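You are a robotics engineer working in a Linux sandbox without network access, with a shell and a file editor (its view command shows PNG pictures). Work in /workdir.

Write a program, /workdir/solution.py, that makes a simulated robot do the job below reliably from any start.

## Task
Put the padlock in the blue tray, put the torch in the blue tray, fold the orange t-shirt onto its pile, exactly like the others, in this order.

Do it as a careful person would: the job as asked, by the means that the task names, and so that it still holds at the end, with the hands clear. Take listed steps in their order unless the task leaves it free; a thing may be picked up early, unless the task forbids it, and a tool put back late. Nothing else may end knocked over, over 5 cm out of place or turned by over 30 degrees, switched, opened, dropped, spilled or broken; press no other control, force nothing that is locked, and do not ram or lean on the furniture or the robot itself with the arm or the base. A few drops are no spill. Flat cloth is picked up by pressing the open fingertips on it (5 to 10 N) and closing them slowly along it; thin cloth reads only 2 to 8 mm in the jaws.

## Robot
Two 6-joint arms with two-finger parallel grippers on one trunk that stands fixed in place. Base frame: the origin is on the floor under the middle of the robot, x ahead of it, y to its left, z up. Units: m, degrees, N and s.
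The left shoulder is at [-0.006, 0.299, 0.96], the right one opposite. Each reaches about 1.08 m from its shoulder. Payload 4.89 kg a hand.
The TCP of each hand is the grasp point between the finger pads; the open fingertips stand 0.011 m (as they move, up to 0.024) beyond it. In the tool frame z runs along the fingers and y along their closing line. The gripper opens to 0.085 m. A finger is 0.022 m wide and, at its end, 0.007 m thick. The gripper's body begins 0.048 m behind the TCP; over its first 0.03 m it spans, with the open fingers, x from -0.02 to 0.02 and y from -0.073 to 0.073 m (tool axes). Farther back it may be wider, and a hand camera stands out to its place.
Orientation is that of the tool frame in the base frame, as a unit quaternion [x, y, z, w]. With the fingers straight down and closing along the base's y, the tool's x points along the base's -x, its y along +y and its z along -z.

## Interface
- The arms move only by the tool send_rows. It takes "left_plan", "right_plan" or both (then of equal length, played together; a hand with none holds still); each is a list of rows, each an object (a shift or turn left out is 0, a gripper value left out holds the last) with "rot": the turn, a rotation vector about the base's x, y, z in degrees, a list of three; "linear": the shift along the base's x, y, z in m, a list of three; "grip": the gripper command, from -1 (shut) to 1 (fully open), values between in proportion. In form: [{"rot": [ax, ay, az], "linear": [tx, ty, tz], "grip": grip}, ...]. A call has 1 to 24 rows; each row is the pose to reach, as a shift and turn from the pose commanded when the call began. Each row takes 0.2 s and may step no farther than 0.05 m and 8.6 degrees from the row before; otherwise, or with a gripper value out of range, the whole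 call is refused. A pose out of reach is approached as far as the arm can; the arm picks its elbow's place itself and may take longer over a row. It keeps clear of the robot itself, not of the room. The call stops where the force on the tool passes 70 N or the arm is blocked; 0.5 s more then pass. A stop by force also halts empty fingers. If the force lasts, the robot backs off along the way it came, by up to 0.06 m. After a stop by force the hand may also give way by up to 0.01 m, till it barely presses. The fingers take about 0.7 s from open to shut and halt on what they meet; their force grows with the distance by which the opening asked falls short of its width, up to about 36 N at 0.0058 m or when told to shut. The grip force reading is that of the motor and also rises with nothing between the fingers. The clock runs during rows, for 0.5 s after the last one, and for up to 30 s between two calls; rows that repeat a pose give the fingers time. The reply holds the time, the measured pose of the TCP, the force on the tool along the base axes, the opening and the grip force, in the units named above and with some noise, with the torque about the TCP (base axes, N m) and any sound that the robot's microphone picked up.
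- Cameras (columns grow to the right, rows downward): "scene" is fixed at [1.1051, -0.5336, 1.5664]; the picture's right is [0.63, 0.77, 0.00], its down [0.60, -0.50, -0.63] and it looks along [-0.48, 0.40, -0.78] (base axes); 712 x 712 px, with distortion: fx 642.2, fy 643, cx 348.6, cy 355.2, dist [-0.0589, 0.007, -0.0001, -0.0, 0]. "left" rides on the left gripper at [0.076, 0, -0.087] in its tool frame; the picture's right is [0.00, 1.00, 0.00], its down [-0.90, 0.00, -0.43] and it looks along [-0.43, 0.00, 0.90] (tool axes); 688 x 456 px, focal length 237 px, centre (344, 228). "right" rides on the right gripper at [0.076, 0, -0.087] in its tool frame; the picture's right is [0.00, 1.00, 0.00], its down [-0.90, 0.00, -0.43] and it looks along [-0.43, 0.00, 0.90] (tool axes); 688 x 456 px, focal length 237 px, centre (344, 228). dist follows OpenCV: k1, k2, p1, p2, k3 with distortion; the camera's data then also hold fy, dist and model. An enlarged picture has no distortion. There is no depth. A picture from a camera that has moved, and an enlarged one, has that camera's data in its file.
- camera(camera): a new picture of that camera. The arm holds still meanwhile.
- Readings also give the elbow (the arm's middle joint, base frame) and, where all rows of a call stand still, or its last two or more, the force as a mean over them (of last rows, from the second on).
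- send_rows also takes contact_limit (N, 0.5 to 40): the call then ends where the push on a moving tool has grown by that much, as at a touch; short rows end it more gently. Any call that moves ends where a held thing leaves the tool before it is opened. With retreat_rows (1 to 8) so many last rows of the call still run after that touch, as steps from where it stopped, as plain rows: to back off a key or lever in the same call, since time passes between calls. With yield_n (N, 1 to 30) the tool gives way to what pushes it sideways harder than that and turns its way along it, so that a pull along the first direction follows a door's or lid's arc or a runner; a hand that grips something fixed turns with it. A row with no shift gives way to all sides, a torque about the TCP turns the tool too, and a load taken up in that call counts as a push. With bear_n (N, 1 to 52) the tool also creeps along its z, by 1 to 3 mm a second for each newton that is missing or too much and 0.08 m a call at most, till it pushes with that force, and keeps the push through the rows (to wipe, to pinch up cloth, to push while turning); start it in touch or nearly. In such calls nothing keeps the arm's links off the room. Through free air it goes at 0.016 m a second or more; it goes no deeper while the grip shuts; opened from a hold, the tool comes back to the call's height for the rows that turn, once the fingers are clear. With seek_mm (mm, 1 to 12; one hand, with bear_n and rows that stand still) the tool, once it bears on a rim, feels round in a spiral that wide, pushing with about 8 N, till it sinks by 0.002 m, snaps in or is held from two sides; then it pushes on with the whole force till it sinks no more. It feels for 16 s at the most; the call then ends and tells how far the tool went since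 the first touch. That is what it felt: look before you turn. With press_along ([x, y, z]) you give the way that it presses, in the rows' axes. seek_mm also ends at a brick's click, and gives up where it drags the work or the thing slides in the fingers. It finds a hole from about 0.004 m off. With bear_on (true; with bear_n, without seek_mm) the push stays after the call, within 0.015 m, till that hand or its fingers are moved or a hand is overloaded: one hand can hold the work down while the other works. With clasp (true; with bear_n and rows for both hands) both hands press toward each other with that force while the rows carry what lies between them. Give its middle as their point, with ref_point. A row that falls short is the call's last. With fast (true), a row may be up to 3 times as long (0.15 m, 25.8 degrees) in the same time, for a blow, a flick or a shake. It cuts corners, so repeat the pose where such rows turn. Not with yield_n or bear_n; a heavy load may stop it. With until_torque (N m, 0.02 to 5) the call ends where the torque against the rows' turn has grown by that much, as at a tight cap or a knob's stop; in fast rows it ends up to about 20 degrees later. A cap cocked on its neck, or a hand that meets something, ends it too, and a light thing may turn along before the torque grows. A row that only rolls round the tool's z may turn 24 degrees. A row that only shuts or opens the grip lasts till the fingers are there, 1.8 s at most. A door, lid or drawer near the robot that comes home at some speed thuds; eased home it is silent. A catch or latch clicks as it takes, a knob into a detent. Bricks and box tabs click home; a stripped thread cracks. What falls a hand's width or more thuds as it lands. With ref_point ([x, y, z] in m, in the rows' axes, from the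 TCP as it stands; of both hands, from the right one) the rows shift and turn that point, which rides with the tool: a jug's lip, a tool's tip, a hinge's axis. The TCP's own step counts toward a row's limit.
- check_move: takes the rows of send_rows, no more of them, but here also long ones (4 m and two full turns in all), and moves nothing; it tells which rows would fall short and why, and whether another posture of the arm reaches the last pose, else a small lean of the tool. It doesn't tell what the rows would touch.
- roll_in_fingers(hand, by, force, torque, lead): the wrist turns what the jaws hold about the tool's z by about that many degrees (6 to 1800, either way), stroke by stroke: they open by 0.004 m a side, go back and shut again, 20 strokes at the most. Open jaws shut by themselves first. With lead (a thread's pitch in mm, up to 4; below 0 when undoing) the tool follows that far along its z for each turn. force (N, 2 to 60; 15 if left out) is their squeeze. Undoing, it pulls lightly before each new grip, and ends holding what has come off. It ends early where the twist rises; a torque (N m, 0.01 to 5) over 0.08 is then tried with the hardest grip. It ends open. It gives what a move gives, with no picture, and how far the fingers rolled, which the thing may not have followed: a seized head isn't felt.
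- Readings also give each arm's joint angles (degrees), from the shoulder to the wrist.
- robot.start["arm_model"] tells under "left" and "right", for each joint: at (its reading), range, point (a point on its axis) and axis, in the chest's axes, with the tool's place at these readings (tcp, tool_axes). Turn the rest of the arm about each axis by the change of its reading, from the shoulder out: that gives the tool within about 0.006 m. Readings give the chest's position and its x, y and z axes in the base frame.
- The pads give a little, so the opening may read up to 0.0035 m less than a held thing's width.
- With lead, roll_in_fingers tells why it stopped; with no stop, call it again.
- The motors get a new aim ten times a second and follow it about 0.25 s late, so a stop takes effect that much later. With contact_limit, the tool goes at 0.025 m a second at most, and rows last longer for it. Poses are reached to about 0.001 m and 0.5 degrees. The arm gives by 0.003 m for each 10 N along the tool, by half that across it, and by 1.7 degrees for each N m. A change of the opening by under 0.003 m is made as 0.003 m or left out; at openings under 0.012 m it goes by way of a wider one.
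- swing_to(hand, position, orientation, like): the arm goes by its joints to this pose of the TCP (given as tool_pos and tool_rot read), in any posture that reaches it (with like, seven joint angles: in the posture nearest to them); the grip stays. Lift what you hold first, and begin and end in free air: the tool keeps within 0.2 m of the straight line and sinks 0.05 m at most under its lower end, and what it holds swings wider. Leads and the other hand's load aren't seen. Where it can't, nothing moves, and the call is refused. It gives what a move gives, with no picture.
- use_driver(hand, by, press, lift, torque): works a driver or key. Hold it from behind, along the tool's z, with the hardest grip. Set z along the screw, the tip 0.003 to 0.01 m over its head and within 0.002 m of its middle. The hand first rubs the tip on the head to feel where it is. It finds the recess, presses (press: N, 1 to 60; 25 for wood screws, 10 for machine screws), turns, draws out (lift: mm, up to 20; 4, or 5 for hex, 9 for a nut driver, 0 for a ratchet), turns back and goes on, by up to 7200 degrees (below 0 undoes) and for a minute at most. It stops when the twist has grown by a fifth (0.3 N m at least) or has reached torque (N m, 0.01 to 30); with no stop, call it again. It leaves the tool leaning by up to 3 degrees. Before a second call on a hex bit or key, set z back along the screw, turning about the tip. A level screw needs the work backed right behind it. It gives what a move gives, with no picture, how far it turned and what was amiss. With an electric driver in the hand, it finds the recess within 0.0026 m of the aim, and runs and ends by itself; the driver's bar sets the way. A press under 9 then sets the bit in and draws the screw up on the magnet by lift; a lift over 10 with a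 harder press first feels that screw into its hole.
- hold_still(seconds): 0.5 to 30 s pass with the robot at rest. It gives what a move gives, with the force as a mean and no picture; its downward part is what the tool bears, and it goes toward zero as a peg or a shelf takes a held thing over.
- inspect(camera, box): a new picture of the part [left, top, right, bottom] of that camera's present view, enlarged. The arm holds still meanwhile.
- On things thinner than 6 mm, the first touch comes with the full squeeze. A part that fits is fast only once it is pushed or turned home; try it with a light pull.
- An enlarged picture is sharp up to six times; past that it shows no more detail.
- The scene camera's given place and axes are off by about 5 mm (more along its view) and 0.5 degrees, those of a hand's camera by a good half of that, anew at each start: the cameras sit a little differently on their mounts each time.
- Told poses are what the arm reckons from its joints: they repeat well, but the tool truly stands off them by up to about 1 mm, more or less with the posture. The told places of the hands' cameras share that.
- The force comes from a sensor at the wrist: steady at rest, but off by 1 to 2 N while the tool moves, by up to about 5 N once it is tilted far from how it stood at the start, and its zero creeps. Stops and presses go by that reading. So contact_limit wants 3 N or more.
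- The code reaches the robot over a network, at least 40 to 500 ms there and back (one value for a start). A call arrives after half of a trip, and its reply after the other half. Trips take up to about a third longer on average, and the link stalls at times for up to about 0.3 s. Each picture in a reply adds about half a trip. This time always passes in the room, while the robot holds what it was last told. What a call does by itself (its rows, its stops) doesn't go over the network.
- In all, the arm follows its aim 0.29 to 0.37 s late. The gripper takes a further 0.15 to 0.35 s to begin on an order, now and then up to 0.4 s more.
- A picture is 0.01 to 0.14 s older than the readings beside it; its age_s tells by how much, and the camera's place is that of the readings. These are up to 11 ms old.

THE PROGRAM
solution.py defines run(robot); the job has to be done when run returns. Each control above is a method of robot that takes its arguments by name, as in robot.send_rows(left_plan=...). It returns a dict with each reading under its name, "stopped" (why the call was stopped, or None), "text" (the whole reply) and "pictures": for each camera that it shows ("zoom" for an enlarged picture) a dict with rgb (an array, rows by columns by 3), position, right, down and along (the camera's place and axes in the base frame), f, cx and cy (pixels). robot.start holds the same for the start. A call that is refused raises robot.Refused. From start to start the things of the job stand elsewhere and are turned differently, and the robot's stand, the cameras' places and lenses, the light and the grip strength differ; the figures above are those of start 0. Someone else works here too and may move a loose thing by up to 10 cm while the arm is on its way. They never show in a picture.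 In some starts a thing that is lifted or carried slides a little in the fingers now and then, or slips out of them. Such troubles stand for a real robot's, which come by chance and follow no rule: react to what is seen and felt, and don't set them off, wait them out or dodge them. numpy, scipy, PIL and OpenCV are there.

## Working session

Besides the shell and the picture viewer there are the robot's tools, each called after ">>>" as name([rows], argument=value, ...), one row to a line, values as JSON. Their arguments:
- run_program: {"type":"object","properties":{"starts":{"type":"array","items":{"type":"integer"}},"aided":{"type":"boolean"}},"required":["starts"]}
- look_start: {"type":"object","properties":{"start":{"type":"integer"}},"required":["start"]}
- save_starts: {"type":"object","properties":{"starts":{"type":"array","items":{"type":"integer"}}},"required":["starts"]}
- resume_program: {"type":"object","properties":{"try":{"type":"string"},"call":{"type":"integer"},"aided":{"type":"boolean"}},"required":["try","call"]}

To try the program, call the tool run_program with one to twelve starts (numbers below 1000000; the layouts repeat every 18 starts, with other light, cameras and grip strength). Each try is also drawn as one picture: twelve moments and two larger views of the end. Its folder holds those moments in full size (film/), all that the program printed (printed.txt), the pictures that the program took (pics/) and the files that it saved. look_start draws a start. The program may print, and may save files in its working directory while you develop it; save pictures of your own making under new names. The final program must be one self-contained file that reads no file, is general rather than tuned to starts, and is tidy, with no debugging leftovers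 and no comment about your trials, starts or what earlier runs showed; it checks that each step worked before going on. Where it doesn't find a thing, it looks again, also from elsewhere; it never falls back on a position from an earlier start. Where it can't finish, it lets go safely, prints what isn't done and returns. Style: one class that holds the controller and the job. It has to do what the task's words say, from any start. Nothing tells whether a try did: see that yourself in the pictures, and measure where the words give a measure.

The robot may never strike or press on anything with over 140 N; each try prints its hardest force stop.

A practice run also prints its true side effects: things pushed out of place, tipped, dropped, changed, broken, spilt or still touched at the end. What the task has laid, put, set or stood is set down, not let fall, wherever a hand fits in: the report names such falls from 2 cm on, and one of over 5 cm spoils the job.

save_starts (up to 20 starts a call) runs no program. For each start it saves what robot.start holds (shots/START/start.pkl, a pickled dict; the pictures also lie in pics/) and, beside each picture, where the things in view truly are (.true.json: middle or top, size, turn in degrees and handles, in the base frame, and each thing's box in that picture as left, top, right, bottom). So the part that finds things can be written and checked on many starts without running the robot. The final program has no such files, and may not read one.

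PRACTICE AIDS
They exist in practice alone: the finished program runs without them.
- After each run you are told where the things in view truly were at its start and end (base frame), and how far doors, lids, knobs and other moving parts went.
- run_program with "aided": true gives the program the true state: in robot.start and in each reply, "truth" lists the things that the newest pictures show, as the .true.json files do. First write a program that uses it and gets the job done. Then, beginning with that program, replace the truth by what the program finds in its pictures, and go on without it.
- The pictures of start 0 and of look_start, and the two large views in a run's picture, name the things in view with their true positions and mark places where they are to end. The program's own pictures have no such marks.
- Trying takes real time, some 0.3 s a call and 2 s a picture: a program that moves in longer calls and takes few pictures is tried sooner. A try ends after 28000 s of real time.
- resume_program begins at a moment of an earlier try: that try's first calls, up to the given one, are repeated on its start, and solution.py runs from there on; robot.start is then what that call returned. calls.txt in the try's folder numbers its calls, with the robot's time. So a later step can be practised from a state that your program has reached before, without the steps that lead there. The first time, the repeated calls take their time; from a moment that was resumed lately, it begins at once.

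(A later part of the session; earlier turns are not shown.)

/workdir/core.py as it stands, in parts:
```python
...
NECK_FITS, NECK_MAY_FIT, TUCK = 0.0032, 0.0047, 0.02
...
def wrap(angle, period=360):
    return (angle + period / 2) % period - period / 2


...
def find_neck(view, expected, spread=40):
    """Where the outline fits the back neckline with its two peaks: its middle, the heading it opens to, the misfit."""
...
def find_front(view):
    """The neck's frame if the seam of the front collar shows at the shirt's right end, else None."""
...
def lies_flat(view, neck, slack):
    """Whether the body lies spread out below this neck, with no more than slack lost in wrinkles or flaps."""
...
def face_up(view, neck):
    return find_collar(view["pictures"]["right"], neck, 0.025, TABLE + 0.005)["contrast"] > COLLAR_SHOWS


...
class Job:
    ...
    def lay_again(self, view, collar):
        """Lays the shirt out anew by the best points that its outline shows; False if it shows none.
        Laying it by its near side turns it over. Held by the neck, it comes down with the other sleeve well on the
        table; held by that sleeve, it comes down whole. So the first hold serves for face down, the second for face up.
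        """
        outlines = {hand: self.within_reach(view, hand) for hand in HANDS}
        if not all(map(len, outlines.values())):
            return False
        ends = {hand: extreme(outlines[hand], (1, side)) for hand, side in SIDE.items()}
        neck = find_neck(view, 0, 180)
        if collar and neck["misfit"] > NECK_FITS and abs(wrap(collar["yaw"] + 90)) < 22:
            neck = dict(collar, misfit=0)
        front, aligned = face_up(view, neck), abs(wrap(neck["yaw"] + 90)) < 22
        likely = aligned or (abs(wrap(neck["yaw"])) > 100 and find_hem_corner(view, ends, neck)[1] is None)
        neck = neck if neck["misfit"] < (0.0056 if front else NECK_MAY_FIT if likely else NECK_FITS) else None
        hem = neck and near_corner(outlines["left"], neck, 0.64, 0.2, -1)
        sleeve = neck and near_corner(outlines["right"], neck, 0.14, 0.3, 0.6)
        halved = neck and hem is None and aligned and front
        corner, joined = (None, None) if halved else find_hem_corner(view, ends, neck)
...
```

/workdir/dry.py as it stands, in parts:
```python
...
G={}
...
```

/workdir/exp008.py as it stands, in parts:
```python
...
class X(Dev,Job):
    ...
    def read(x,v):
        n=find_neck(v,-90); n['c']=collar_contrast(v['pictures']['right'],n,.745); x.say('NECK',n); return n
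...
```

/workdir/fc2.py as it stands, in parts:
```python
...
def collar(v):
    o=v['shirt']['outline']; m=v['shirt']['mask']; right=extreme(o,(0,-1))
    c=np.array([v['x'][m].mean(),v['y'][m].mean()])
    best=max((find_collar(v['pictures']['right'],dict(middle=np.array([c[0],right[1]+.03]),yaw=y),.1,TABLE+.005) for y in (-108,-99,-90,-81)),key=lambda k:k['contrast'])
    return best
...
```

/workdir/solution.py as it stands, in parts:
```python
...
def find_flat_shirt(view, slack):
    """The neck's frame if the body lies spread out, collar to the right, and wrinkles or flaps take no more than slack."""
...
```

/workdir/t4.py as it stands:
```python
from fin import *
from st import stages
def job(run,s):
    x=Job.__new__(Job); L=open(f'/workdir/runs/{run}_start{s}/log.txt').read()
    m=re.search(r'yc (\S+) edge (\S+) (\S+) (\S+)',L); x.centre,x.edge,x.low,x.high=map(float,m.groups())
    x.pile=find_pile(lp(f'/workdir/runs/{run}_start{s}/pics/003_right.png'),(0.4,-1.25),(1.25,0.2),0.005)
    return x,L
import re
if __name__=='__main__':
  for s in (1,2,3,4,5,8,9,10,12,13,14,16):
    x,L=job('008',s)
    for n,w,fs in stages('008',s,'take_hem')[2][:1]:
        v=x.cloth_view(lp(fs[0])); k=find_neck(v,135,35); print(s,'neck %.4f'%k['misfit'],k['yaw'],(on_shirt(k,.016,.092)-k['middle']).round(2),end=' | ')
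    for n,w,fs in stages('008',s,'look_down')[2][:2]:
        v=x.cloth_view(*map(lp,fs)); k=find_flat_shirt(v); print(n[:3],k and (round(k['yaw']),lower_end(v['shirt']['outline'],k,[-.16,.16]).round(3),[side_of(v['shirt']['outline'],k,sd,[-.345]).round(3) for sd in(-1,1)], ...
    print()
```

```bash
cd /workdir; python3 - <<'E'
s=open('core.py').read()
s=s.replace('''        if collar and neck["misfit"] > NECK_FITS and abs(wrap(collar["yaw"] + 90)) < 22:''','''        if self.turns and collar and neck["misfit"] > NECK_FITS and abs(wrap(collar["yaw"] + 90)) < 22:''')
open('core.py','w').write(s)
E
cat dry.py; cat t5.py; cat devtail.py; cat mk.sh
```

```text
"""dry.py MODE [layout]: MODE = sequence of views after the heap: N,H (diagonals), n,h (mirrored), T (face down)"""
import sys; sys.path.insert(0,'/workdir')
import os,time; os.chdir('/tmp')
from fake import *
import core, traceback
HALF=[(0,.025),(.042,.019),(.076,0),(.089,.016),(.208,.058),(.358,.168),(.285,.303),(.235,.283),(.235,.675)]
SH=np.array(HALF+[(-u,v) for u,v in HALF[:0:-1]])
def render(x,*polys,lim=None):
    low=np.array((x.edge-.1,x.low-.3)); X,Y=np.meshgrid(np.arange(low[0],x.edge+.7,.0025),np.arange(low[1],x.high+.2,.0025),indexing='ij')
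    m=np.zeros(X.shape,np.uint8)
    for poly in polys: cv2.fillPoly(m,[np.rint((np.array(poly)-low)/.0025)[:,::-1].astype(np.int32)],1)
    m=m>0; v=dict(low=low,cell=.0025,x=X,y=Y,seen=X>x.edge); m&=v['seen']
    if lim: m&=lim(X,Y)
    v['known']=shrunk(v['seen'],4); v['shirt']=pieces(v,m,.004)[0]; return v
def diagonal(x,A,mirror):
    B=np.array((-.225,.665)); A=np.array(A); d=unit(B-A); q=SH-(A+B)/2; a,b=q@d,q@(-d[1],d[0]); a=a*(-1 if mirror else 1)
    return render(x,*[np.column_stack([x.last+sg*b,x.centre+a]) for sg in(1,-1)],lim=lambda X,Y:X<x.last+.01)
G={}
core.find_collar=lambda p,g,r,z: dict(g,contrast=.005 if G['v'] in 'THh' else .03)
class Y(Job):
    def picture(s,c): return None
    def look_closely(s,h,f,r,z): s.travel(**{h:s.viewpoint(h,r['middle'],z)}); return r
    def look_at_pile(s,g): s.travel(right=s.viewpoint('right',g['middle'],.46,g['yaw']+90),rest=1); s.pile=dict(s.pile,**g)
    def fold_error(s): s.look_at_pile(s.pile); return 0
    def working_place(s,l):
        s.wp=super().working_place(l); return s.wp
    def lay_on_pile(s,*a): s.at=s.pile; super().lay_on_pile(*a)
    def fold_in_half(s,*a): s.g=super().fold_in_half(*a); s.w=gap(s.tips('left'),s.tips('right')); return s.g
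    def put_down(s):
        e=sys.exc_info()[1]
        if e: print('   SB',e,[q.name for q in traceback.extract_tb(e.__traceback__)])
        super().put_down()
    def cloth_view(s,*a,**k):
        st=[f.name for f in traceback.extract_stack()]; e,c=s.edge,s.centre
        if 'take_lowest' in st:
            h=[h for h in HANDS if s.opening(h)<.02][0]; p=s.position(h)[:2]; t=np.array([e+.08,c-.17*SIDE[h]]); return render(s,[t,p+(.05,0),p-(.05,0)])
        ts=lambda ax,y:np.column_stack([ax+SH[:,0],y+SH[:,1]])
        if 'take_shoulder' in st: return render(s,np.column_stack([e+.09+SH[:,1],c+SH[:,0]]),lim=lambda X,Y:X<e+.45)
        if 'measure_half' in st: ax,y=s.g['middle']; return render(s,ts(ax,y-.025),lim=lambda X,Y:Y<y+.325)
        if 'look_down' in st: G['v']=G['q'].pop(0) if G['q'] else 'F'
        v=G['v']
        if v=='0': m=np.array([e+.3,s.low+.3]); return render(s,m+[(.1,.1),(.1,-.1),(-.1,-.1),(-.1,.1)])
        if v in 'Nn': return diagonal(s,(.34,.17),v=='n')
        if v in 'Hh':
            sg=1 if v=='H' else -1; f=s.last; return render(s,[(f,c+sg*.36),(f-.37,c+sg*.11),(f-.2,c-sg*.2),(f-.26,c-sg*.22),(f-.26,c-sg*.36),(f,c-sg*.36)])
        return render(s,ts(s.last-(.14 if v=='T' else .26),c-.35),lim=lambda X,Y:X<s.last+.02)
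    def look_down(s,*a):
        s.last=((s.tips('left')+s.tips('right'))/2)[0]; return super().look_down(*a)
    def move(s,*a,**k):
        if k.get('contact_limit')==3:
            st=[f.name for f in traceback.extract_stack()]; w=.76 if 'lay_by_ends' in st else .44 if 'take_two' in st and G['v'] in 'Hh' else .6
            k={h:(s.position(h)+(0,sd*(w-s.held_width())/2,0),) for h,sd in SIDE.items()}
        return super().move(*a,**k)
MODE=sys.argv[1]
for no in (sorted(LAY) if len(sys.argv)<3 else map(int,sys.argv[2:])):
    G['q']=list('0'+MODE)
    f=Fake(); f.Refused=KeyError; x=Y(f); x.no=no; setup(x,no); t=f.t; t0=time.process_time(); x.wp=x.at=x.g=x.pile; x.w=0
    try: x.fold_shirt(0); x.put_back()
    except Setback as e: print('SB',e,[q.name for q in traceback.extract_tb(e.__traceback__)][1:])
    W={}
    for w in f.warn:
        k=(w[0],w[1])
        if k not in W or (w[1]=='clear' and w[2]<W[k][0]): W[k]=w[2:]
    r=lambda q:(*q['middle'].round(2).tolist(),round(q['yaw']))
    print(no,'e%.2f c%.2f'%(x.edge,x.centre),'t',round(f.t-t),'w%.2f ax%.2f'%(x.w,x.g['middle'][0]-x.edge),r(x.wp),r(x.at),str(W).replace('np.float64',''))
"""decision test on saved lays: t5.py name pattern run starts...  (what lay_again would do)"""
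from t4 import *
import os
import core
class Dec(Job):
    def take_two(s,v,left,right): s.pts=[left,right]; s.act='two'; return .4
    def take_shoulder(s,w): s.act='HEM'; return .6
    def lay_by_side(s,w): s.act='side' if s.act=='two' else s.act
    def take_tip(s,v,tip,hands=None): s.pts=[tip]; return 'left'
    def lay_by_ends(s,*a): s.act='ends'
def show(x,v,label):
    x.__class__=Dec; x.pts=[]; x.act='fresh'
    k=find_neck(v,0,180); c=find_collar(v['pictures']['right'],k,.025,.745)['contrast']
    f=find_flat_shirt(v,.036); more=''
    if k['misfit']<.005 and abs(wrap(k['yaw']+90))<25:
        g=find_flat_shirt(v,.2) or k; o=v['shirt']['outline']; t,b=ends_of(o,g,(-.15,.15)); more=f"L{(b-t)[0]*1e3:.0f},{(b-t)[1]*1e3:.0f} u{side_of(o,g,1,[-.1])[0]*1e3:.0f}"
    if f and face_up(v,f): x.act='FLAT'
    elif v['shirt']['area']>.085: x.lay_again(v)
    im=v['rgb'].copy(); im[~v['seen']]//=3
    P=lambda p:tuple(np.rint((p-v['low'])/v['cell'])[::-1].astype(int).tolist())
    for p in x.pts: cv2.circle(im,P(p),6,(0,255,0),-1)
    if k['misfit']<.0048: cv2.line(im,P(k['middle']),P(placed(k,.05)),(0,255,255),3)
    m=P(np.array([x.edge,x.centre])); im=im[20:280,max(0,m[0]-185):m[0]+185][::-1,::-1]
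    im=tag(cv2.resize(np.ascontiguousarray(im),None,fx=.7,fy=.7,interpolation=cv2.INTER_AREA),f"{label} {k['misfit']*1e4:.0f} c{c*1e3:.0f} {x.act}")
    cv2.putText(im,more,(4,im.shape[0]-3),0,.45,(255,255,0),1); return im
if __name__=='__main__':
    name,pat,run=sys.argv[1:4]; ims=[]
    for s in sys.argv[4:]:
        x,L=job(run,s); x.pile=dict(x.pile,middle=x.pile['middle']-(0,corners(x.pile)[:,1].max()-x.low))
        for n,w,fs in stages(run,s,pat)[2][int(os.environ.get('FROM',1)):int(os.environ.get('TO',99))]:
            ps=list(map(lp,fs)); v=dict(x.cloth_view(*ps),pictures=dict(right=ps[-1]))
            if 'take_shoulder' in w:
                k=find_neck(v,180,35); im=v['rgb'].copy(); im[~v['seen']]//=3; o=x.within_reach(v,'right')
                P=lambda p:tuple(np.rint((p-v['low'])/v['cell'])[::-1].astype(int).tolist())
                cv2.circle(im,P(nearest_on(o,on_shirt(k,*BY_NECK)) if k['misfit']<.004 else extreme(o,(-1,.6))),6,(0,255,0),-1)
                m=P(np.array([x.edge,x.centre])); im=im[20:280,max(0,m[0]-185):m[0]+185][::-1,::-1]
                ims.append(tag(cv2.resize(np.ascontiguousarray(im),None,fx=.7,fy=.7,interpolation=cv2.INTER_AREA),f"{s} {n[:3]} {k['misfit']*1e4:.0f} trail"))
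            else: ims.append(show(x,v,f'{s} {n[:3]}'))
    sheet(ims,6,name)


# ======================= development wrapper
import os, re, time, traceback
LIMIT = @LIMIT@
class X(Job):
    def __init__(s, robot):
        s.t0=time.time(); s.f=open('log.txt','w'); s.truth={}; s.note(robot.start); super().__init__(robot)
        Setback.__init__=lambda e,*a: s.say('SETBACK',*a) or Exception.__init__(e,*a)
    def force(s,h): return np.array(s.now.get(h+'_mean force',s.now[h+'_contact_force']))
    def say(s,*a): print(*a,file=s.f,flush=True)
    def note(s,o):
        for t in o.get('truth') or []: s.truth[t['name']]=t
    def where(s):
        return '<'.join([f.name for f in traceback.extract_stack()[:-2] if f.name not in('send','play','move','travel','run','<module>','grip','picture','<lambda>','attempt','work','<dictcomp>','<listcomp>') and 'solution' in f.filename][::-1][:4])
    def send(s,**plan):
        if time.time()-s.t0>LIMIT: raise TimeoutError
        r=super().send(**plan); o=s.now; s.note(o)
        hs=[h for h in HANDS if h+'_plan' in plan]
        s.say(f"[{time.time()-s.t0:5.0f}] t={o['time_s']} {s.where()} n={len(plan[hs[0]+'_plan'])}"+''.join(f" | {h[0]} {np.round(s.position(h),3).tolist()} F{np.round(s.force(h),1).tolist()} w{s.opening(h)*1000:.1f}" for h in hs))
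        extra=[l for l in o['text'].split('\n') if not re.match(r'(time_s|left_|right_|chest|(left|right) joints allow|stops so far)',l)]
        if extra: s.say('     !!',extra)
        return r
    def picture(s,c):
        cam=s.robot.camera
        class R:
            def camera(_,camera):
                o=cam(camera=camera); s.note(o); return o
        rb=s.robot; s.robot=R()
        try: p=super().picture(c)
        finally: s.robot=rb
        t=s.truth.get('orange t-shirt')
        last=sorted(f for f in os.listdir('pics') if f.endswith('.png'))[-1]
        s.say('   pic',last,s.where(),*([t.get('own_corners'),t.get('neck'),t.get('lies_open')] if t else []))
        return p
    def make_room(s):
        super().make_room(); s.say('yc',s.centre,'edge',s.edge,s.low,s.high); s.say('PILE',s.pile['middle'].tolist(),s.pile['yaw'])
    def measure_half(s,n):
        r=super().measure_half(n); s.say('HALF',r[0]['middle'].round(4).tolist(),round(r[0]['yaw'],1),round(r[0]['contrast'],4),round(r[1],4)); return r
    def fold_error(s):
        s.say('LAID',s.pile['middle'].tolist(),s.pile['yaw']); e=super().fold_error(); s.say('ERROR',round(e,4),s.pile['middle'].tolist(),s.pile['yaw']); s.picture('scene'); print('fold error',round(e,4)); return e
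def run(robot):
    x=X(robot)
    try: x.work(); print('ended at',x.now['time_s'])
    except TimeoutError: print('timeout')
    except Exception: x.say(traceback.format_exc()); print(traceback.format_exc())
#!/bin/sh
cd /workdir; (cat core.py; sed "s/@LIMIT@/$1/" devtail.py) > solution.py; python3 -c "import solution"
```

```bash
cd /workdir; python3 - <<'E'
s=open('dry.py').read()
s=s.replace('''core.find_collar=lambda p,g,r,z: dict(g,contrast=.005 if G['v'] in 'THh' else .03)''','''core.find_collar=lambda p,g,r,z: dict(g,contrast=.005 if G['v'] in 'THh' else .03)
core.find_front=lambda v: dict(find_neck(v,-90),contrast=.03) if G['v']=='F' else None''')
open('dry.py','w').write(s)
s=open('t5.py').read()
s=s.replace('''    f=find_flat_shirt(v,.036); more=\'\'''','''    f=find_front(v); more=\'\'''')
s=s.replace("g=find_flat_shirt(v,.2) or k;","g=f or k;")
s=s.replace("if f and face_up(v,f): x.act='FLAT'","if f and lies_flat(v,f,.026): x.act='FLAT'")
s=s.replace("x.lay_again(v)","x.lay_again(v,None)")
open('t5.py','w').write(s)
E
timeout 500 python3 dry.py NT 0 3 4 14 15 16 2>&1 | cut -c1-400; timeout 300 python3 dry.py HT 0 3 15 2>&1 | cut -c1-400
```

```text
0 e0.60 c-0.26 t 221 w0.35 ax0.16 (0.79, -0.51, -50) (0.79, -0.51, -46) {}
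3 e0.45 c-0.01 t 208 w0.43 ax0.26 (0.66, -0.36, -10) (0.66, -0.36, -10) {}
4 e0.55 c-0.11 t 223 w0.37 ax0.20 (0.76, -0.34, -18) (0.76, -0.34, -18) {}
14 e0.60 c0.08 t 207 w0.38 ax0.20 (0.78, -0.25, 0) (0.78, -0.25, 0) {}
15 e0.60 c0.08 t 199 w0.38 ax0.20 (0.78, -0.25, 0) (0.78, -0.25, 0) {}
16 e0.60 c0.08 t 206 w0.38 ax0.20 (0.8, -0.27, -8) (0.8, -0.27, -8) {}
0 e0.60 c-0.26 t 237 w0.35 ax0.16 (0.79, -0.51, -50) (0.79, -0.51, -46) {}
3 e0.45 c-0.01 t 224 w0.43 ax0.26 (0.66, -0.36, -10) (0.66, -0.36, -10) {}
15 e0.60 c0.08 t 216 w0.38 ax0.20 (0.78, -0.25, 0) (0.78, -0.25, 0) {}
```

```bash
cd /workdir; ./mk.sh 7500; cp core.py core_020.py
```

```text
(no output)
```

>>> run_program(starts=[252,253,255,256,258,261,263,265,266,267,268,269])

```text
start 252: the program ran to its end; ended at 312 s after 155 calls; force stops 0; side effects: none; picture: runs/020_start252/film.png
truly, at the start (base frame, m): padlock middle [0.725, -0.042, 0.749], turned -107.0 degrees; blue tray inside top [0.87, 0.0, 0.744], turned -90.0 degrees; torch middle [0.843, -0.181, 0.754], turned -125.0 degrees; orange t-shirt middle [0.902, -0.423, 0.781], its own corners (two of the hem, then the upper outer ends) [[0.783, -0.343, 0.742], [0.907, -0.405, 0.741], [0.797, -0.472, 0.743], [0.857, -0.327, 0.741]], the middle of its top edge [1.034, -0.47, 0.749], 13% lying open
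truly, at the end (base frame, m): padlock middle [0.869, 0.031, 0.753], turned -91.0 degrees; blue tray inside top [0.869, -0.002, 0.744], turned -91.0 degrees; torch middle [0.866, -0.037, 0.758], turned -92.0 degrees; orange t-shirt middle [0.811, -0.902, 0.793], its own corners (two of the hem, then the upper outer ends) [[0.928, -0.876, 0.781], [0.967, -0.886, 0.781], [0.854, -0.84, 0.799], [0.845, -0.91, 0.78]], the middle of its top edge [0.988, -0.872, 0.783], 28% lying open
fold error 0.0188
ended at 311.8

start 253: the program ran to its end; ended at 373 s after 156 calls; force stops 0; side effects: none; picture: runs/020_start253/film.png
truly, at the start (base frame, m): padlock middle [0.566, 0.148, 0.749], turned -159.0 degrees; blue tray inside top [0.77, 0.3, 0.744], turned -90.0 degrees; torch middle [0.607, 0.275, 0.754], turned 115.0 degrees; orange t-shirt middle [0.8, -0.106, 0.781], its own corners (two of the hem, then the upper outer ends) [[0.691, -0.014, 0.742], [0.807, -0.089, 0.741], [0.692, -0.145, 0.743], [0.765, -0.006, 0.741]], the middle of its top edge [0.927, -0.166, 0.749], 13% lying open; blue tray middle [0.77, 0.3, 0.757], turned -90.0 degrees
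truly, at the end (base frame, m): padlock middle [0.772, 0.33, 0.753], turned -90.0 degrees; blue tray inside top [0.769, 0.298, 0.744], turned -90.0 degrees; torch middle [0.77, 0.265, 0.758], turned 90.0 degrees; orange t-shirt middle [0.761, -0.567, 0.79], its own corners (two of the hem, then the upper outer ends) [[0.907, -0.474, 0.781], [0.91, -0.535, 0.781], [0.757, -0.506, 0.789], [0.832, -0.598, 0.78]], the middle of its top edge [0.927, -0.505, 0.787], 28% lying open
fold error 0.013
ended at 372.4

start 255: the program ran to its end; ended at 685 s after 276 calls; force stops 0; side effects: none; picture: runs/020_start255/film.png
truly, at the start (base frame, m): padlock middle [0.617, 0.096, 0.749], turned 162.0 degrees; blue tray inside top [0.72, 0.25, 0.744], turned -90.0 degrees; torch middle [0.599, 0.362, 0.754], turned 121.0 degrees; orange t-shirt middle [0.678, -0.18, 0.781], its own corners (two of the hem, then the upper outer ends) [[0.542, -0.137, 0.742], [0.678, -0.162, 0.741], [0.592, -0.257, 0.743], [0.608, -0.102, 0.741]], the middle of its top edge [0.818, -0.188, 0.749], 13% lying open; blue tray middle [0.72, 0.25, 0.757], turned -90.0 degrees
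truly, at the end (base frame, m): padlock middle [0.721, 0.28, 0.753], turned 90.0 degrees; blue tray inside top [0.721, 0.248, 0.744], turned -90.0 degrees; torch middle [0.72, 0.215, 0.758], turned 90.0 degrees; orange t-shirt middle [0.764, -0.602, 0.793], its own corners (two of the hem, then the upper outer ends) [[0.94, -0.614, 0.781], [0.906, -0.683, 0.781], [0.807, -0.555, 0.794], [0.797, -0.641, 0.78]], the middle of its top edge [0.927, -0.64, 0.791], 27% lying open
fold error 0.0136
ended at 685.0

start 256: the program ran to its end; ended at 670 s after 269 calls; force stops 0; side effects: none; picture: runs/020_start256/film.png
truly, at the start (base frame, m): padlock middle [0.689, 0.217, 0.749], turned -103.0 degrees; blue tray inside top [0.82, 0.15, 0.744], turned -90.0 degrees; torch middle [0.624, 0.13, 0.754], turned 106.0 degrees; orange t-shirt middle [0.863, -0.338, 0.781], its own corners (two of the hem, then the upper outer ends) [[0.737, -0.271, 0.742], [0.866, -0.32, 0.741], [0.765, -0.399, 0.743], [0.808, -0.248, 0.741]], the middle of its top edge [0.999, -0.371, 0.749], 13% lying open; blue tray middle [0.82, 0.15, 0.757], turned -90.0 degrees
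truly, at the end (base frame, m): padlock middle [0.822, 0.18, 0.753], turned -90.0 degrees; blue tray inside top [0.82, 0.147, 0.744], turned -90.0 degrees; torch middle [0.82, 0.114, 0.758], turned 90.0 degrees; orange t-shirt middle [0.813, -0.153, 0.743], its own corners (two of the hem, then the upper outer ends) [[0.985, 0.157, 0.75], [0.746, 0.167, 0.742], [0.538, -0.263, 0.638], [0.989, -0.385, 0.746]], the middle of its top edge [0.779, -0.431, 0.747], 75% lying open
Not done: folding the shirt onto its pile (a pinch missed the shirt).
ended at 669.6

start 258: the program ran to its end; ended at 304 s after 143 calls; force stops 0; side effects: none; picture: runs/020_start258/film.png
truly, at the start (base frame, m): padlock middle [0.636, -0.077, 0.749], turned 71.0 degrees; blue tray inside top [0.82, 0.15, 0.744], turned -90.0 degrees; torch middle [0.674, 0.257, 0.754], turned -180.0 degrees; orange t-shirt middle [0.823, -0.354, 0.781], its own corners (two of the hem, then the upper outer ends) [[0.698, -0.285, 0.742], [0.827, -0.336, 0.741], [0.723, -0.413, 0.743], [0.77, -0.263, 0.741]], the middle of its top edge [0.959, -0.39, 0.749], 13% lying open
truly, at the end (base frame, m): padlock middle [0.819, 0.183, 0.753], turned 90.0 degrees; blue tray inside top [0.821, 0.15, 0.744], turned -90.0 degrees; torch middle [0.821, 0.118, 0.758], turned -90.0 degrees; orange t-shirt middle [0.828, -0.787, 0.791], its own corners (two of the hem, then the upper outer ends) [[0.994, -0.764, 0.781], [0.978, -0.838, 0.781], [0.877, -0.736, 0.793], [0.857, -0.836, 0.78]], the middle of its top edge [0.999, -0.803, 0.784], 27% lying open
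fold error 0.0104
ended at 303.6

start 261: the program ran to its end; ended at 271 s after 143 calls; force stops 0; side effects: none; picture: runs/020_start261/film.png
truly, at the start (base frame, m): padlock middle [0.597, 0.438, 0.749], turned 174.0 degrees; blue tray inside top [0.82, 0.4, 0.744], turned -90.0 degrees; torch middle [0.614, 0.319, 0.754], turned 168.0 degrees; orange t-shirt middle [0.876, -0.068, 0.781], its own corners (two of the hem, then the upper outer ends) [[0.733, -0.074, 0.742], [0.87, -0.051, 0.741], [0.822, -0.17, 0.743], [0.784, -0.018, 0.741]], the middle of its top edge [1.011, -0.028, 0.749], 13% lying open; blue tray middle [0.82, 0.4, 0.757], turned -90.0 degrees
truly, at the end (base frame, m): padlock middle [0.82, 0.429, 0.753], turned 90.0 degrees; blue tray inside top [0.821, 0.397, 0.744], turned -90.0 degrees; torch middle [0.821, 0.363, 0.758], turned 90.0 degrees; orange t-shirt middle [0.814, -0.374, 0.793], its own corners (two of the hem, then the upper outer ends) [[0.917, -0.342, 0.793], [0.96, -0.352, 0.781], [0.857, -0.304, 0.795], [0.868, -0.401, 0.788]], the middle of its top edge [1.0, -0.339, 0.783], 28% lying open
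fold error 0.018
ended at 270.6

start 263: the program ran to its end; ended at 757 s after 308 calls; force stops 0; side effects: crew pile was pushed out of place; crew tray was pushed out of place; crew tee is still touched; picture: runs/020_start263/film.png
truly, at the start (base frame, m): padlock middle [0.65, 0.431, 0.749], turned -72.0 degrees; blue tray inside top [0.82, 0.35, 0.744], turned -90.0 degrees; torch middle [0.684, 0.235, 0.754], turned 25.0 degrees; orange t-shirt middle [0.884, -0.112, 0.781], its own corners (two of the hem, then the upper outer ends) [[0.776, -0.02, 0.742], [0.891, -0.096, 0.741], [0.775, -0.15, 0.743], [0.85, -0.013, 0.741]], the middle of its top edge [1.01, -0.174, 0.749], 13% lying open
truly, at the end (base frame, m): padlock middle [0.823, 0.625, 0.753], turned -90.0 degrees; blue tray inside top [0.82, 0.592, 0.744], turned -90.0 degrees; torch middle [0.82, 0.558, 0.758], turned 90.0 degrees; orange t-shirt middle [0.74, 0.145, 0.781], its own corners (two of the hem, then the upper outer ends) [[0.691, 0.237, 0.741], [0.622, 0.215, 0.751], [0.854, 0.175, 0.756], [0.816, 0.119, 0.748]], the middle of its top edge [0.89, 0.114, 0.771], 17% lying open; folded orange t-shirt middle [0.757, -0.276, 0.769], turned -90.0 degrees; folded orange t-shirt middle [0.763, -0.284, 0.749], turned -92.0 degrees
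fold error 0.026
fold error 0.028
timeout

start 265: the program ran to its end; ended at 339 s after 170 calls; force stops 0; side effects: none; picture: runs/020_start265/film.png
truly, at the start (base frame, m): padlock middle [0.593, 0.297, 0.749], turned 86.0 degrees; blue tray inside top [0.72, 0.15, 0.744], turned -90.0 degrees; torch middle [0.522, 0.027, 0.754], turned 49.0 degrees; orange t-shirt middle [0.792, -0.339, 0.781], its own corners (two of the hem, then the upper outer ends) [[0.673, -0.259, 0.742], [0.797, -0.321, 0.741], [0.688, -0.389, 0.743], [0.746, -0.244, 0.741]], the middle of its top edge [0.924, -0.386, 0.749], 13% lying open; blue tray middle [0.72, 0.15, 0.757], turned -90.0 degrees
truly, at the end (base frame, m): padlock middle [0.72, 0.186, 0.753], turned 90.0 degrees; blue tray inside top [0.721, 0.151, 0.744], turned -90.0 degrees; torch middle [0.722, 0.119, 0.758], turned 90.0 degrees; orange t-shirt middle [0.765, -0.661, 0.792], its own corners (two of the hem, then the upper outer ends) [[0.896, -0.686, 0.781], [0.907, -0.693, 0.781], [0.807, -0.615, 0.796], [0.813, -0.707, 0.78]], the middle of its top edge [0.954, -0.684, 0.783], 28% lying open
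fold error 0.018
ended at 338.8

start 266: the program ran to its end; ended at 738 s after 284 calls; force stops 0; side effects: crew tray was pushed out of place; crew pile was pushed out of place; crew tee is still touched; picture: runs/020_start266/film.png
truly, at the start (base frame, m): padlock middle [0.702, 0.565, 0.749], turned 120.0 degrees; blue tray inside top [0.87, 0.4, 0.744], turned -90.0 degrees; torch middle [0.725, 0.459, 0.754], turned -88.0 degrees; orange t-shirt middle [0.916, -0.107, 0.781], its own corners (two of the hem, then the upper outer ends) [[0.803, -0.02, 0.742], [0.923, -0.089, 0.741], [0.81, -0.15, 0.743], [0.877, -0.009, 0.741]], the middle of its top edge [1.045, -0.162, 0.749], 13% lying open
truly, at the end (base frame, m): padlock middle [0.87, 0.674, 0.753], turned 90.0 degrees; blue tray inside top [0.87, 0.641, 0.744], turned -90.0 degrees; torch middle [0.871, 0.608, 0.758], turned -91.0 degrees; orange t-shirt middle [0.967, 0.046, 0.757], its own corners (two of the hem, then the upper outer ends) [[0.935, 0.202, 0.748], [1.068, 0.463, 0.765], [0.686, 0.165, 0.755], [1.093, -0.282, 0.773]], the middle of its top edge [0.831, -0.171, 0.742], 56% lying open; folded orange t-shirt middle [0.97, -0.515, 0.769], turned -81.0 degrees; carton of work gloves middle [1.28, 0.57, 0.795], turned -85.0 degrees; folded orange t-shirt middle [0.974, -0.512, 0.749], turned -84.0 degrees; blue tray middle [0.87, 0.641, 0.757], turned -90.0 degrees
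fold error 0.03
timeout

start 267: the program ran to its end; ended at 355 s after 163 calls; force stops 0; side effects: none; picture: runs/020_start267/film.png
truly, at the start (base frame, m): padlock middle [0.667, 0.497, 0.749], turned 3.0 degrees; blue tray inside top [0.87, 0.4, 0.744], turned -90.0 degrees; torch middle [0.698, 0.339, 0.754], turned 149.0 degrees; orange t-shirt middle [0.923, -0.108, 0.781], its own corners (two of the hem, then the upper outer ends) [[0.791, -0.054, 0.742], [0.925, -0.09, 0.741], [0.832, -0.178, 0.743], [0.86, -0.024, 0.741]], the middle of its top edge [1.062, -0.128, 0.749], 13% lying open
truly, at the end (base frame, m): padlock middle [0.875, 0.433, 0.753], turned -90.0 degrees; blue tray inside top [0.87, 0.399, 0.744], turned -90.0 degrees; torch middle [0.871, 0.367, 0.758], turned 90.0 degrees; orange t-shirt middle [0.83, -0.554, 0.794], its own corners (two of the hem, then the upper outer ends) [[0.893, -0.598, 0.78], [0.964, -0.607, 0.787], [0.859, -0.51, 0.8], [0.9, -0.556, 0.78]], the middle of its top edge [1.017, -0.542, 0.781], 28% lying open
fold error 0.022
ended at 354.5

start 268: the program ran to its end; ended at 460 s after 188 calls; force stops 0; side effects: none; picture: runs/020_start268/film.png
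truly, at the start (base frame, m): padlock middle [0.776, 0.66, 0.749], turned -14.0 degrees; blue tray inside top [0.87, 0.5, 0.744], turned -90.0 degrees; torch middle [0.676, 0.597, 0.754], turned 118.0 degrees; orange t-shirt middle [0.881, 0.082, 0.781], its own corners (two of the hem, then the upper outer ends) [[0.738, 0.086, 0.742], [0.876, 0.1, 0.741], [0.82, -0.016, 0.743], [0.792, 0.138, 0.741]], the middle of its top edge [1.018, 0.113, 0.749], 13% lying open
truly, at the end (base frame, m): padlock middle [0.875, 0.529, 0.753], turned -90.0 degrees; blue tray inside top [0.87, 0.497, 0.744], turned -90.0 degrees; torch middle [0.871, 0.461, 0.758], turned 90.0 degrees; orange t-shirt middle [0.925, -0.38, 0.792], its own corners (two of the hem, then the upper outer ends) [[1.089, -0.348, 0.781], [1.071, -0.433, 0.788], [0.966, -0.325, 0.788], [0.955, -0.413, 0.78]], the middle of its top edge [1.099, -0.399, 0.784], 28% lying open
fold error 0.0121
ended at 460.2

start 269: the program ran to its end; ended at 274 s after 136 calls; force stops 0; side effects: none; picture: runs/020_start269/film.png
truly, at the start (base frame, m): padlock middle [0.66, 0.472, 0.749], turned 133.0 degrees; blue tray inside top [0.82, 0.5, 0.744], turned -90.0 degrees; torch middle [0.627, 0.266, 0.754], turned 61.0 degrees; orange t-shirt middle [0.901, 0.072, 0.781], its own corners (two of the hem, then the upper outer ends) [[0.781, 0.15, 0.742], [0.906, 0.09, 0.741], [0.798, 0.021, 0.743], [0.854, 0.167, 0.741]], the middle of its top edge [1.034, 0.027, 0.749], 13% lying open
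truly, at the end (base frame, m): padlock middle [0.82, 0.529, 0.753], turned 90.0 degrees; blue tray inside top [0.82, 0.497, 0.744], turned -90.0 degrees; torch middle [0.819, 0.462, 0.758], turned 90.0 degrees; orange t-shirt middle [0.865, -0.303, 0.79], its own corners (two of the hem, then the upper outer ends) [[1.034, -0.232, 0.781], [1.026, -0.32, 0.78], [0.893, -0.237, 0.789], [0.91, -0.33, 0.78]], the middle of its top edge [1.032, -0.278, 0.787], 28% lying open
fold error 0.0085
ended at 274.2
```

```bash
cd /workdir; python3 fz.py fin20 4 020_252 020_253 020_255 020_258 020_261 020_265 020_267 020_268 020_269; cat fz.py; cat ba.py; python3 ev.py 020 256 263 266 255 | cut -c1-1800
```

```text
"""fz.py name cols run_start...: half-fold view and final close view (pile frame, collar up)"""
from fin import *
import re
ims=[]
for rs in sys.argv[3:]:
    run,s=rs.split('_'); L=open(f'runs/{run}_start{s}/log.txt').read(); d=f'runs/{run}_start{s}/pics/'
    H=re.findall(r'pic (\S+_left.png) look_down<measure_half.*\n.*pic (\S+)',L)
    for a,b in H[-1:]:
        m=(lp(d+a)['position'][:2]+lp(d+b)['position'][:2])/2; ims.append(tag(plan([d+a,d+b],m-(.36,.26),m+(.36,.26),.0015),f'{s} {a[:3]}'))
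    for k in [m.end() for m in re.finditer('LAID',L)]:
        n=re.findall(r'pic (\S+_right.png)',L[k:])[0]; p=lp(d+n)
        g=re.search(r'ERROR (\S+) (\[.*?\]) (\S+)',L[k:])
        if g: e,m,yaw=g.group(1),np.array(eval(g.group(2))),float(g.group(3))
        else: e,m,yaw='',np.array(eval(re.search(r'(\[.*?\])',L[k:]).group(1))),0
        v=plan_view(p,m-.3,m+.3,.001,.778); im=np.ascontiguousarray(v['rgb'][::-1,::-1])
        im=cv2.warpAffine(im,cv2.getRotationMatrix2D((299.5,299.5),-yaw,1),(600,600))[60:540,110:490].copy()
        ims.append(tag(im,f'{s} {n[:3]} {e}'))
sheet(ims,int(sys.argv[2]),sys.argv[1])
"""ba.py name run_start...: pile just before the lay, after it, and at the end (pile frame as laid)"""
from fin import *
import re
ims=[]
for rs in sys.argv[2:]:
    run,s=rs.split('_'); L=open(f'runs/{run}_start{s}/log.txt').read(); d=f'runs/{run}_start{s}/pics/'
    for g in re.finditer(r'LAID (\[.*?\]) (\S+)',L):
        m,yaw=np.array(eval(g.group(1))),float(g.group(2)); k=g.start()
        before=re.findall(r'pic (\S+_right.png) look_at_pile',L[:k])[-1]; after=re.findall(r'pic (\S+_right.png) look_at_pile',L[k:])
        for n,z in ((before,.77),(after[0],.778),(after[-1],.778)):
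            p=lp(d+n); mm,yy=m,yaw
            if n==after[-1] and len(after)>1:
                c=p['position'][:2]; f=find_pile(p,c-.4,c+.4,.005,range(-40,40,2),.038); mm,yy=f['middle'],f['yaw']
            v=plan_view(p,mm-.3,mm+.3,.00125,z); im=np.ascontiguousarray(v['rgb'][:480,:480][::-1,::-1])
            im=cv2.warpAffine(im,cv2.getRotationMatrix2D((239.5,239.5),-yy,1),(480,480))
            cv2.rectangle(im,(240-113,240-146),(240+113,240+141),(0,255,0),1)
            ims.append(tag(im[60:420,80:400].copy(),f'{s} {n[:3]}'))
sheet(ims,6 if len(ims)>9 else 3,sys.argv[1])
256 tray@6 make_room@60 move_pile@82 p070 heap@102 ends@113 p097 two@165 shoulder@178 side@202 p114 two@214 side@225 p123 fold_in_half@233 !!'left hand out of reach, : row 1 (row 1: the arm would meet the other arm; short by 0.009 m and 2.0  **a pinch missed the shirt** put_down@239 make_room@241 p132 fold_in_half@250 !!'left hand out of reach, : row 1 (row 1: the arm would meet the other arm; short by 0.009 m and 2.0  **a pinch missed the shirt** put_down@256 make_room@258 p141 fold_in_half@267 !!'left hand out of reach, : row 1 (row 1: the arm would meet the other arm; short by 0.01 m and 2.0 d **a pinch missed the shirt** put_down@273 make_room@276 p150 fold_in_half@284 !!'left hand out of reach, : row 1 (row 1: the arm would meet the other arm; short by 0.009 m and 2.0  **a pinch missed the shirt** put_down@290 make_room@293 p159 fold_in_half@302 !!'left hand out of reach, : row 1 (row 1: the arm would meet the other arm; short by 0.009 m and 2.0  **a pinch missed the shirt** put_down@308 make_room@310 p168 fold_in_half@319 !!'left hand out of reach, : row 1 (row 1: the arm would meet the other arm; short by 0.009 m and 2.0  **a pinch missed the shirt** put_down@324 make_room@327 p177 fold_in_half@336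 !!'left hand out of reach, : row 1 (row 1: the arm would meet the other arm; short by 0.009 m and 2.0  **a pinch missed the shirt** put_down@342 make_room@345 p186 two@356 side@367 p194 two@377 side@387 p202 two@398 side@408 p210 ends@427 p228 two@471 shoulder@482 side@507 p243 two@518 side@529 p250 two@539 side@550 p258 fold_in_half@558 !!'stopped in row 2 (left hand): the arm was blocked (arm near the other arm);  **a pinch missed the shirt** put_down@563 make_room@565 p267 fold_in_half@574 !!'stopped in row 2 (left hand): the arm was blocked (arm near the other arm)

263 tray@4 make_room@50 move_pile@67 p068 heap@82 ends@91 p093 two@136 shoulder@146 side@168 p110 two@177 side@186 p119 fold_in_half@193 measure_half@207 HALF [0.8177, 0.019] -90.2 0.031 0.3466 move_pile@214 fold_line@229 lay_on_pile@235 fold_error@250 ERROR 0.026 [0.7375000000000003, -0.2724999999999997] 3.0 **the shirt does not lie neatly on its pile** put_down@253 clear_pile@256 put_down@261 make_room@272 move_pile@275 p166 heap@291 ends@300 **the shirt is not to be seen** put_down@306 p179 heap@320 ends@329 **the shirt is not to be seen** put_down@334 p191 heap@348 ends@358 p212 two@403 side@414 p220 two@424 side@434 p227 two@444 side@453 p235 fold_in_half@459 measure_half@473 HALF [0.8155, 0.0145] -90.8 0.0307 0.3497 move_pile@480 !!'stopped in row 2 (right hand): the held thing left the tool;  fold_line@495 lay_on_pile@506 fold_error@520 ERROR 0.028 [0.7325000000000004, -0.2799999999999997] -1.0 **the shirt does not lie neatly on its pile** put_down@523 clear_pile@526 put_down@532 make_room@543 move_pile@546 !!'stopped in row 2 (right hand): the held thing left the tool;  p280 heap@562 ends@571 p299 ends@622 p312 two@650 side@660 p320 two@669 side@679 p327 fold_in_half@685 measure_half@699 HALF [0.8198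, 0.0175] -91.2 0.0309 0.3505 move_pile@706 !!'stopped in row 2 (right hand): the held thing left the tool;  fold_line@721 lay_on_pile@727 fold_error@741 **the pile is not to be seen** put_down@744 clear_pile@746 put_down@751 

266 tray@6 make_room@53 move_pile@72 p069 heap@89 ends@99 p094 two@147 side@157 p103 two@168 side@178 p112 fold_in_half@184 !!'left hand out of reach, : row 1 (row 1: the arm would meet the other arm; short by 0.02 m and 4.0 d measure_half@197 HALF [0.8184, 0.0465] -90.7 0.031 0.3652 move_pile@204 fold_line@220 lay_on_pile@225 fold_error@239 ERROR 0.03 [0.7900000000000003, -0.2549999999999996] -1.0 **the shirt does not lie neatly on its pile** put_down@243 clear_pile@246 put_down@251 make_room@263 move_pile@266 p159 heap@284 ends@294 p180 ends@346 p199 two@384 side@395 p207 two@405 side@415 p214 two@425 side@436 p222 two@446 side@456 p230 two@466 side@475 p238 ends@492 p256 two@531 !!'left hand out of reach, : row 12 (row 12: the arm would meet the other arm; short by 0.02 m and 12. **a pinch missed the shirt** put_down@535 p261 two@543 !!'left hand out of reach, : row 12 (row 12: the arm would meet the other arm; short by 0.031 m and 19 **a pinch missed the shirt** put_down@548 p266 ends@564 !!'stopped in row 16 (right hand): the held thing left the tool;  !!'stopped in row 3 (right hand): the held thing left the tool;  **the shirt slipped out of the jaws** put_down@595 !!'right hand out of reach, : row 3 (row 3: joint 3 at its end (1 is at the shoulder); short by 0.037  p286 heap@610 ends@620 p306 ends@671 p319 ends@706 

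255 tray@5 make_room@54 move_pile@72 !!'stopped in row 2 (right hand): the held thing left the tool;  p069 heap@86 ends@96 p093 two@140 !!'left hand out of reach, : row 11 (row 11: the arm would meet the other arm; short by 0.016 m and 8. **a pinch missed the shirt** put_down@144 p099 two@151 !!'left hand out of reach, : row 11 (row 11: the arm would meet the other arm; short by 0.016 m and 8. **a pinch missed the shirt** put_down@155 p106 ends@170 p128 ends@224 p143 two@252 side@263 p151 ends@282 p165 two@310 side@320 p173 two@331 side@341 p181 two@351 side@363 p189 two@372 side@383 p197 two@393 side@404 p205 ends@421 p225 ends@474 p243 two@516 side@526 p251 two@536 side@546 p259 two@556 side@565 p266 fold_in_half@572 measure_half@588 HALF [0.7003, -0.0505] -90.3 0.0294 0.3552 move_pile@595 fold_line@611 lay_on_pile@618 fold_error@634 ERROR 0.0136 [0.6700000000000002, -0.39249999999999974] -15.5 put_down@637 put_back@639 move_pile@641 put_back@666 
```

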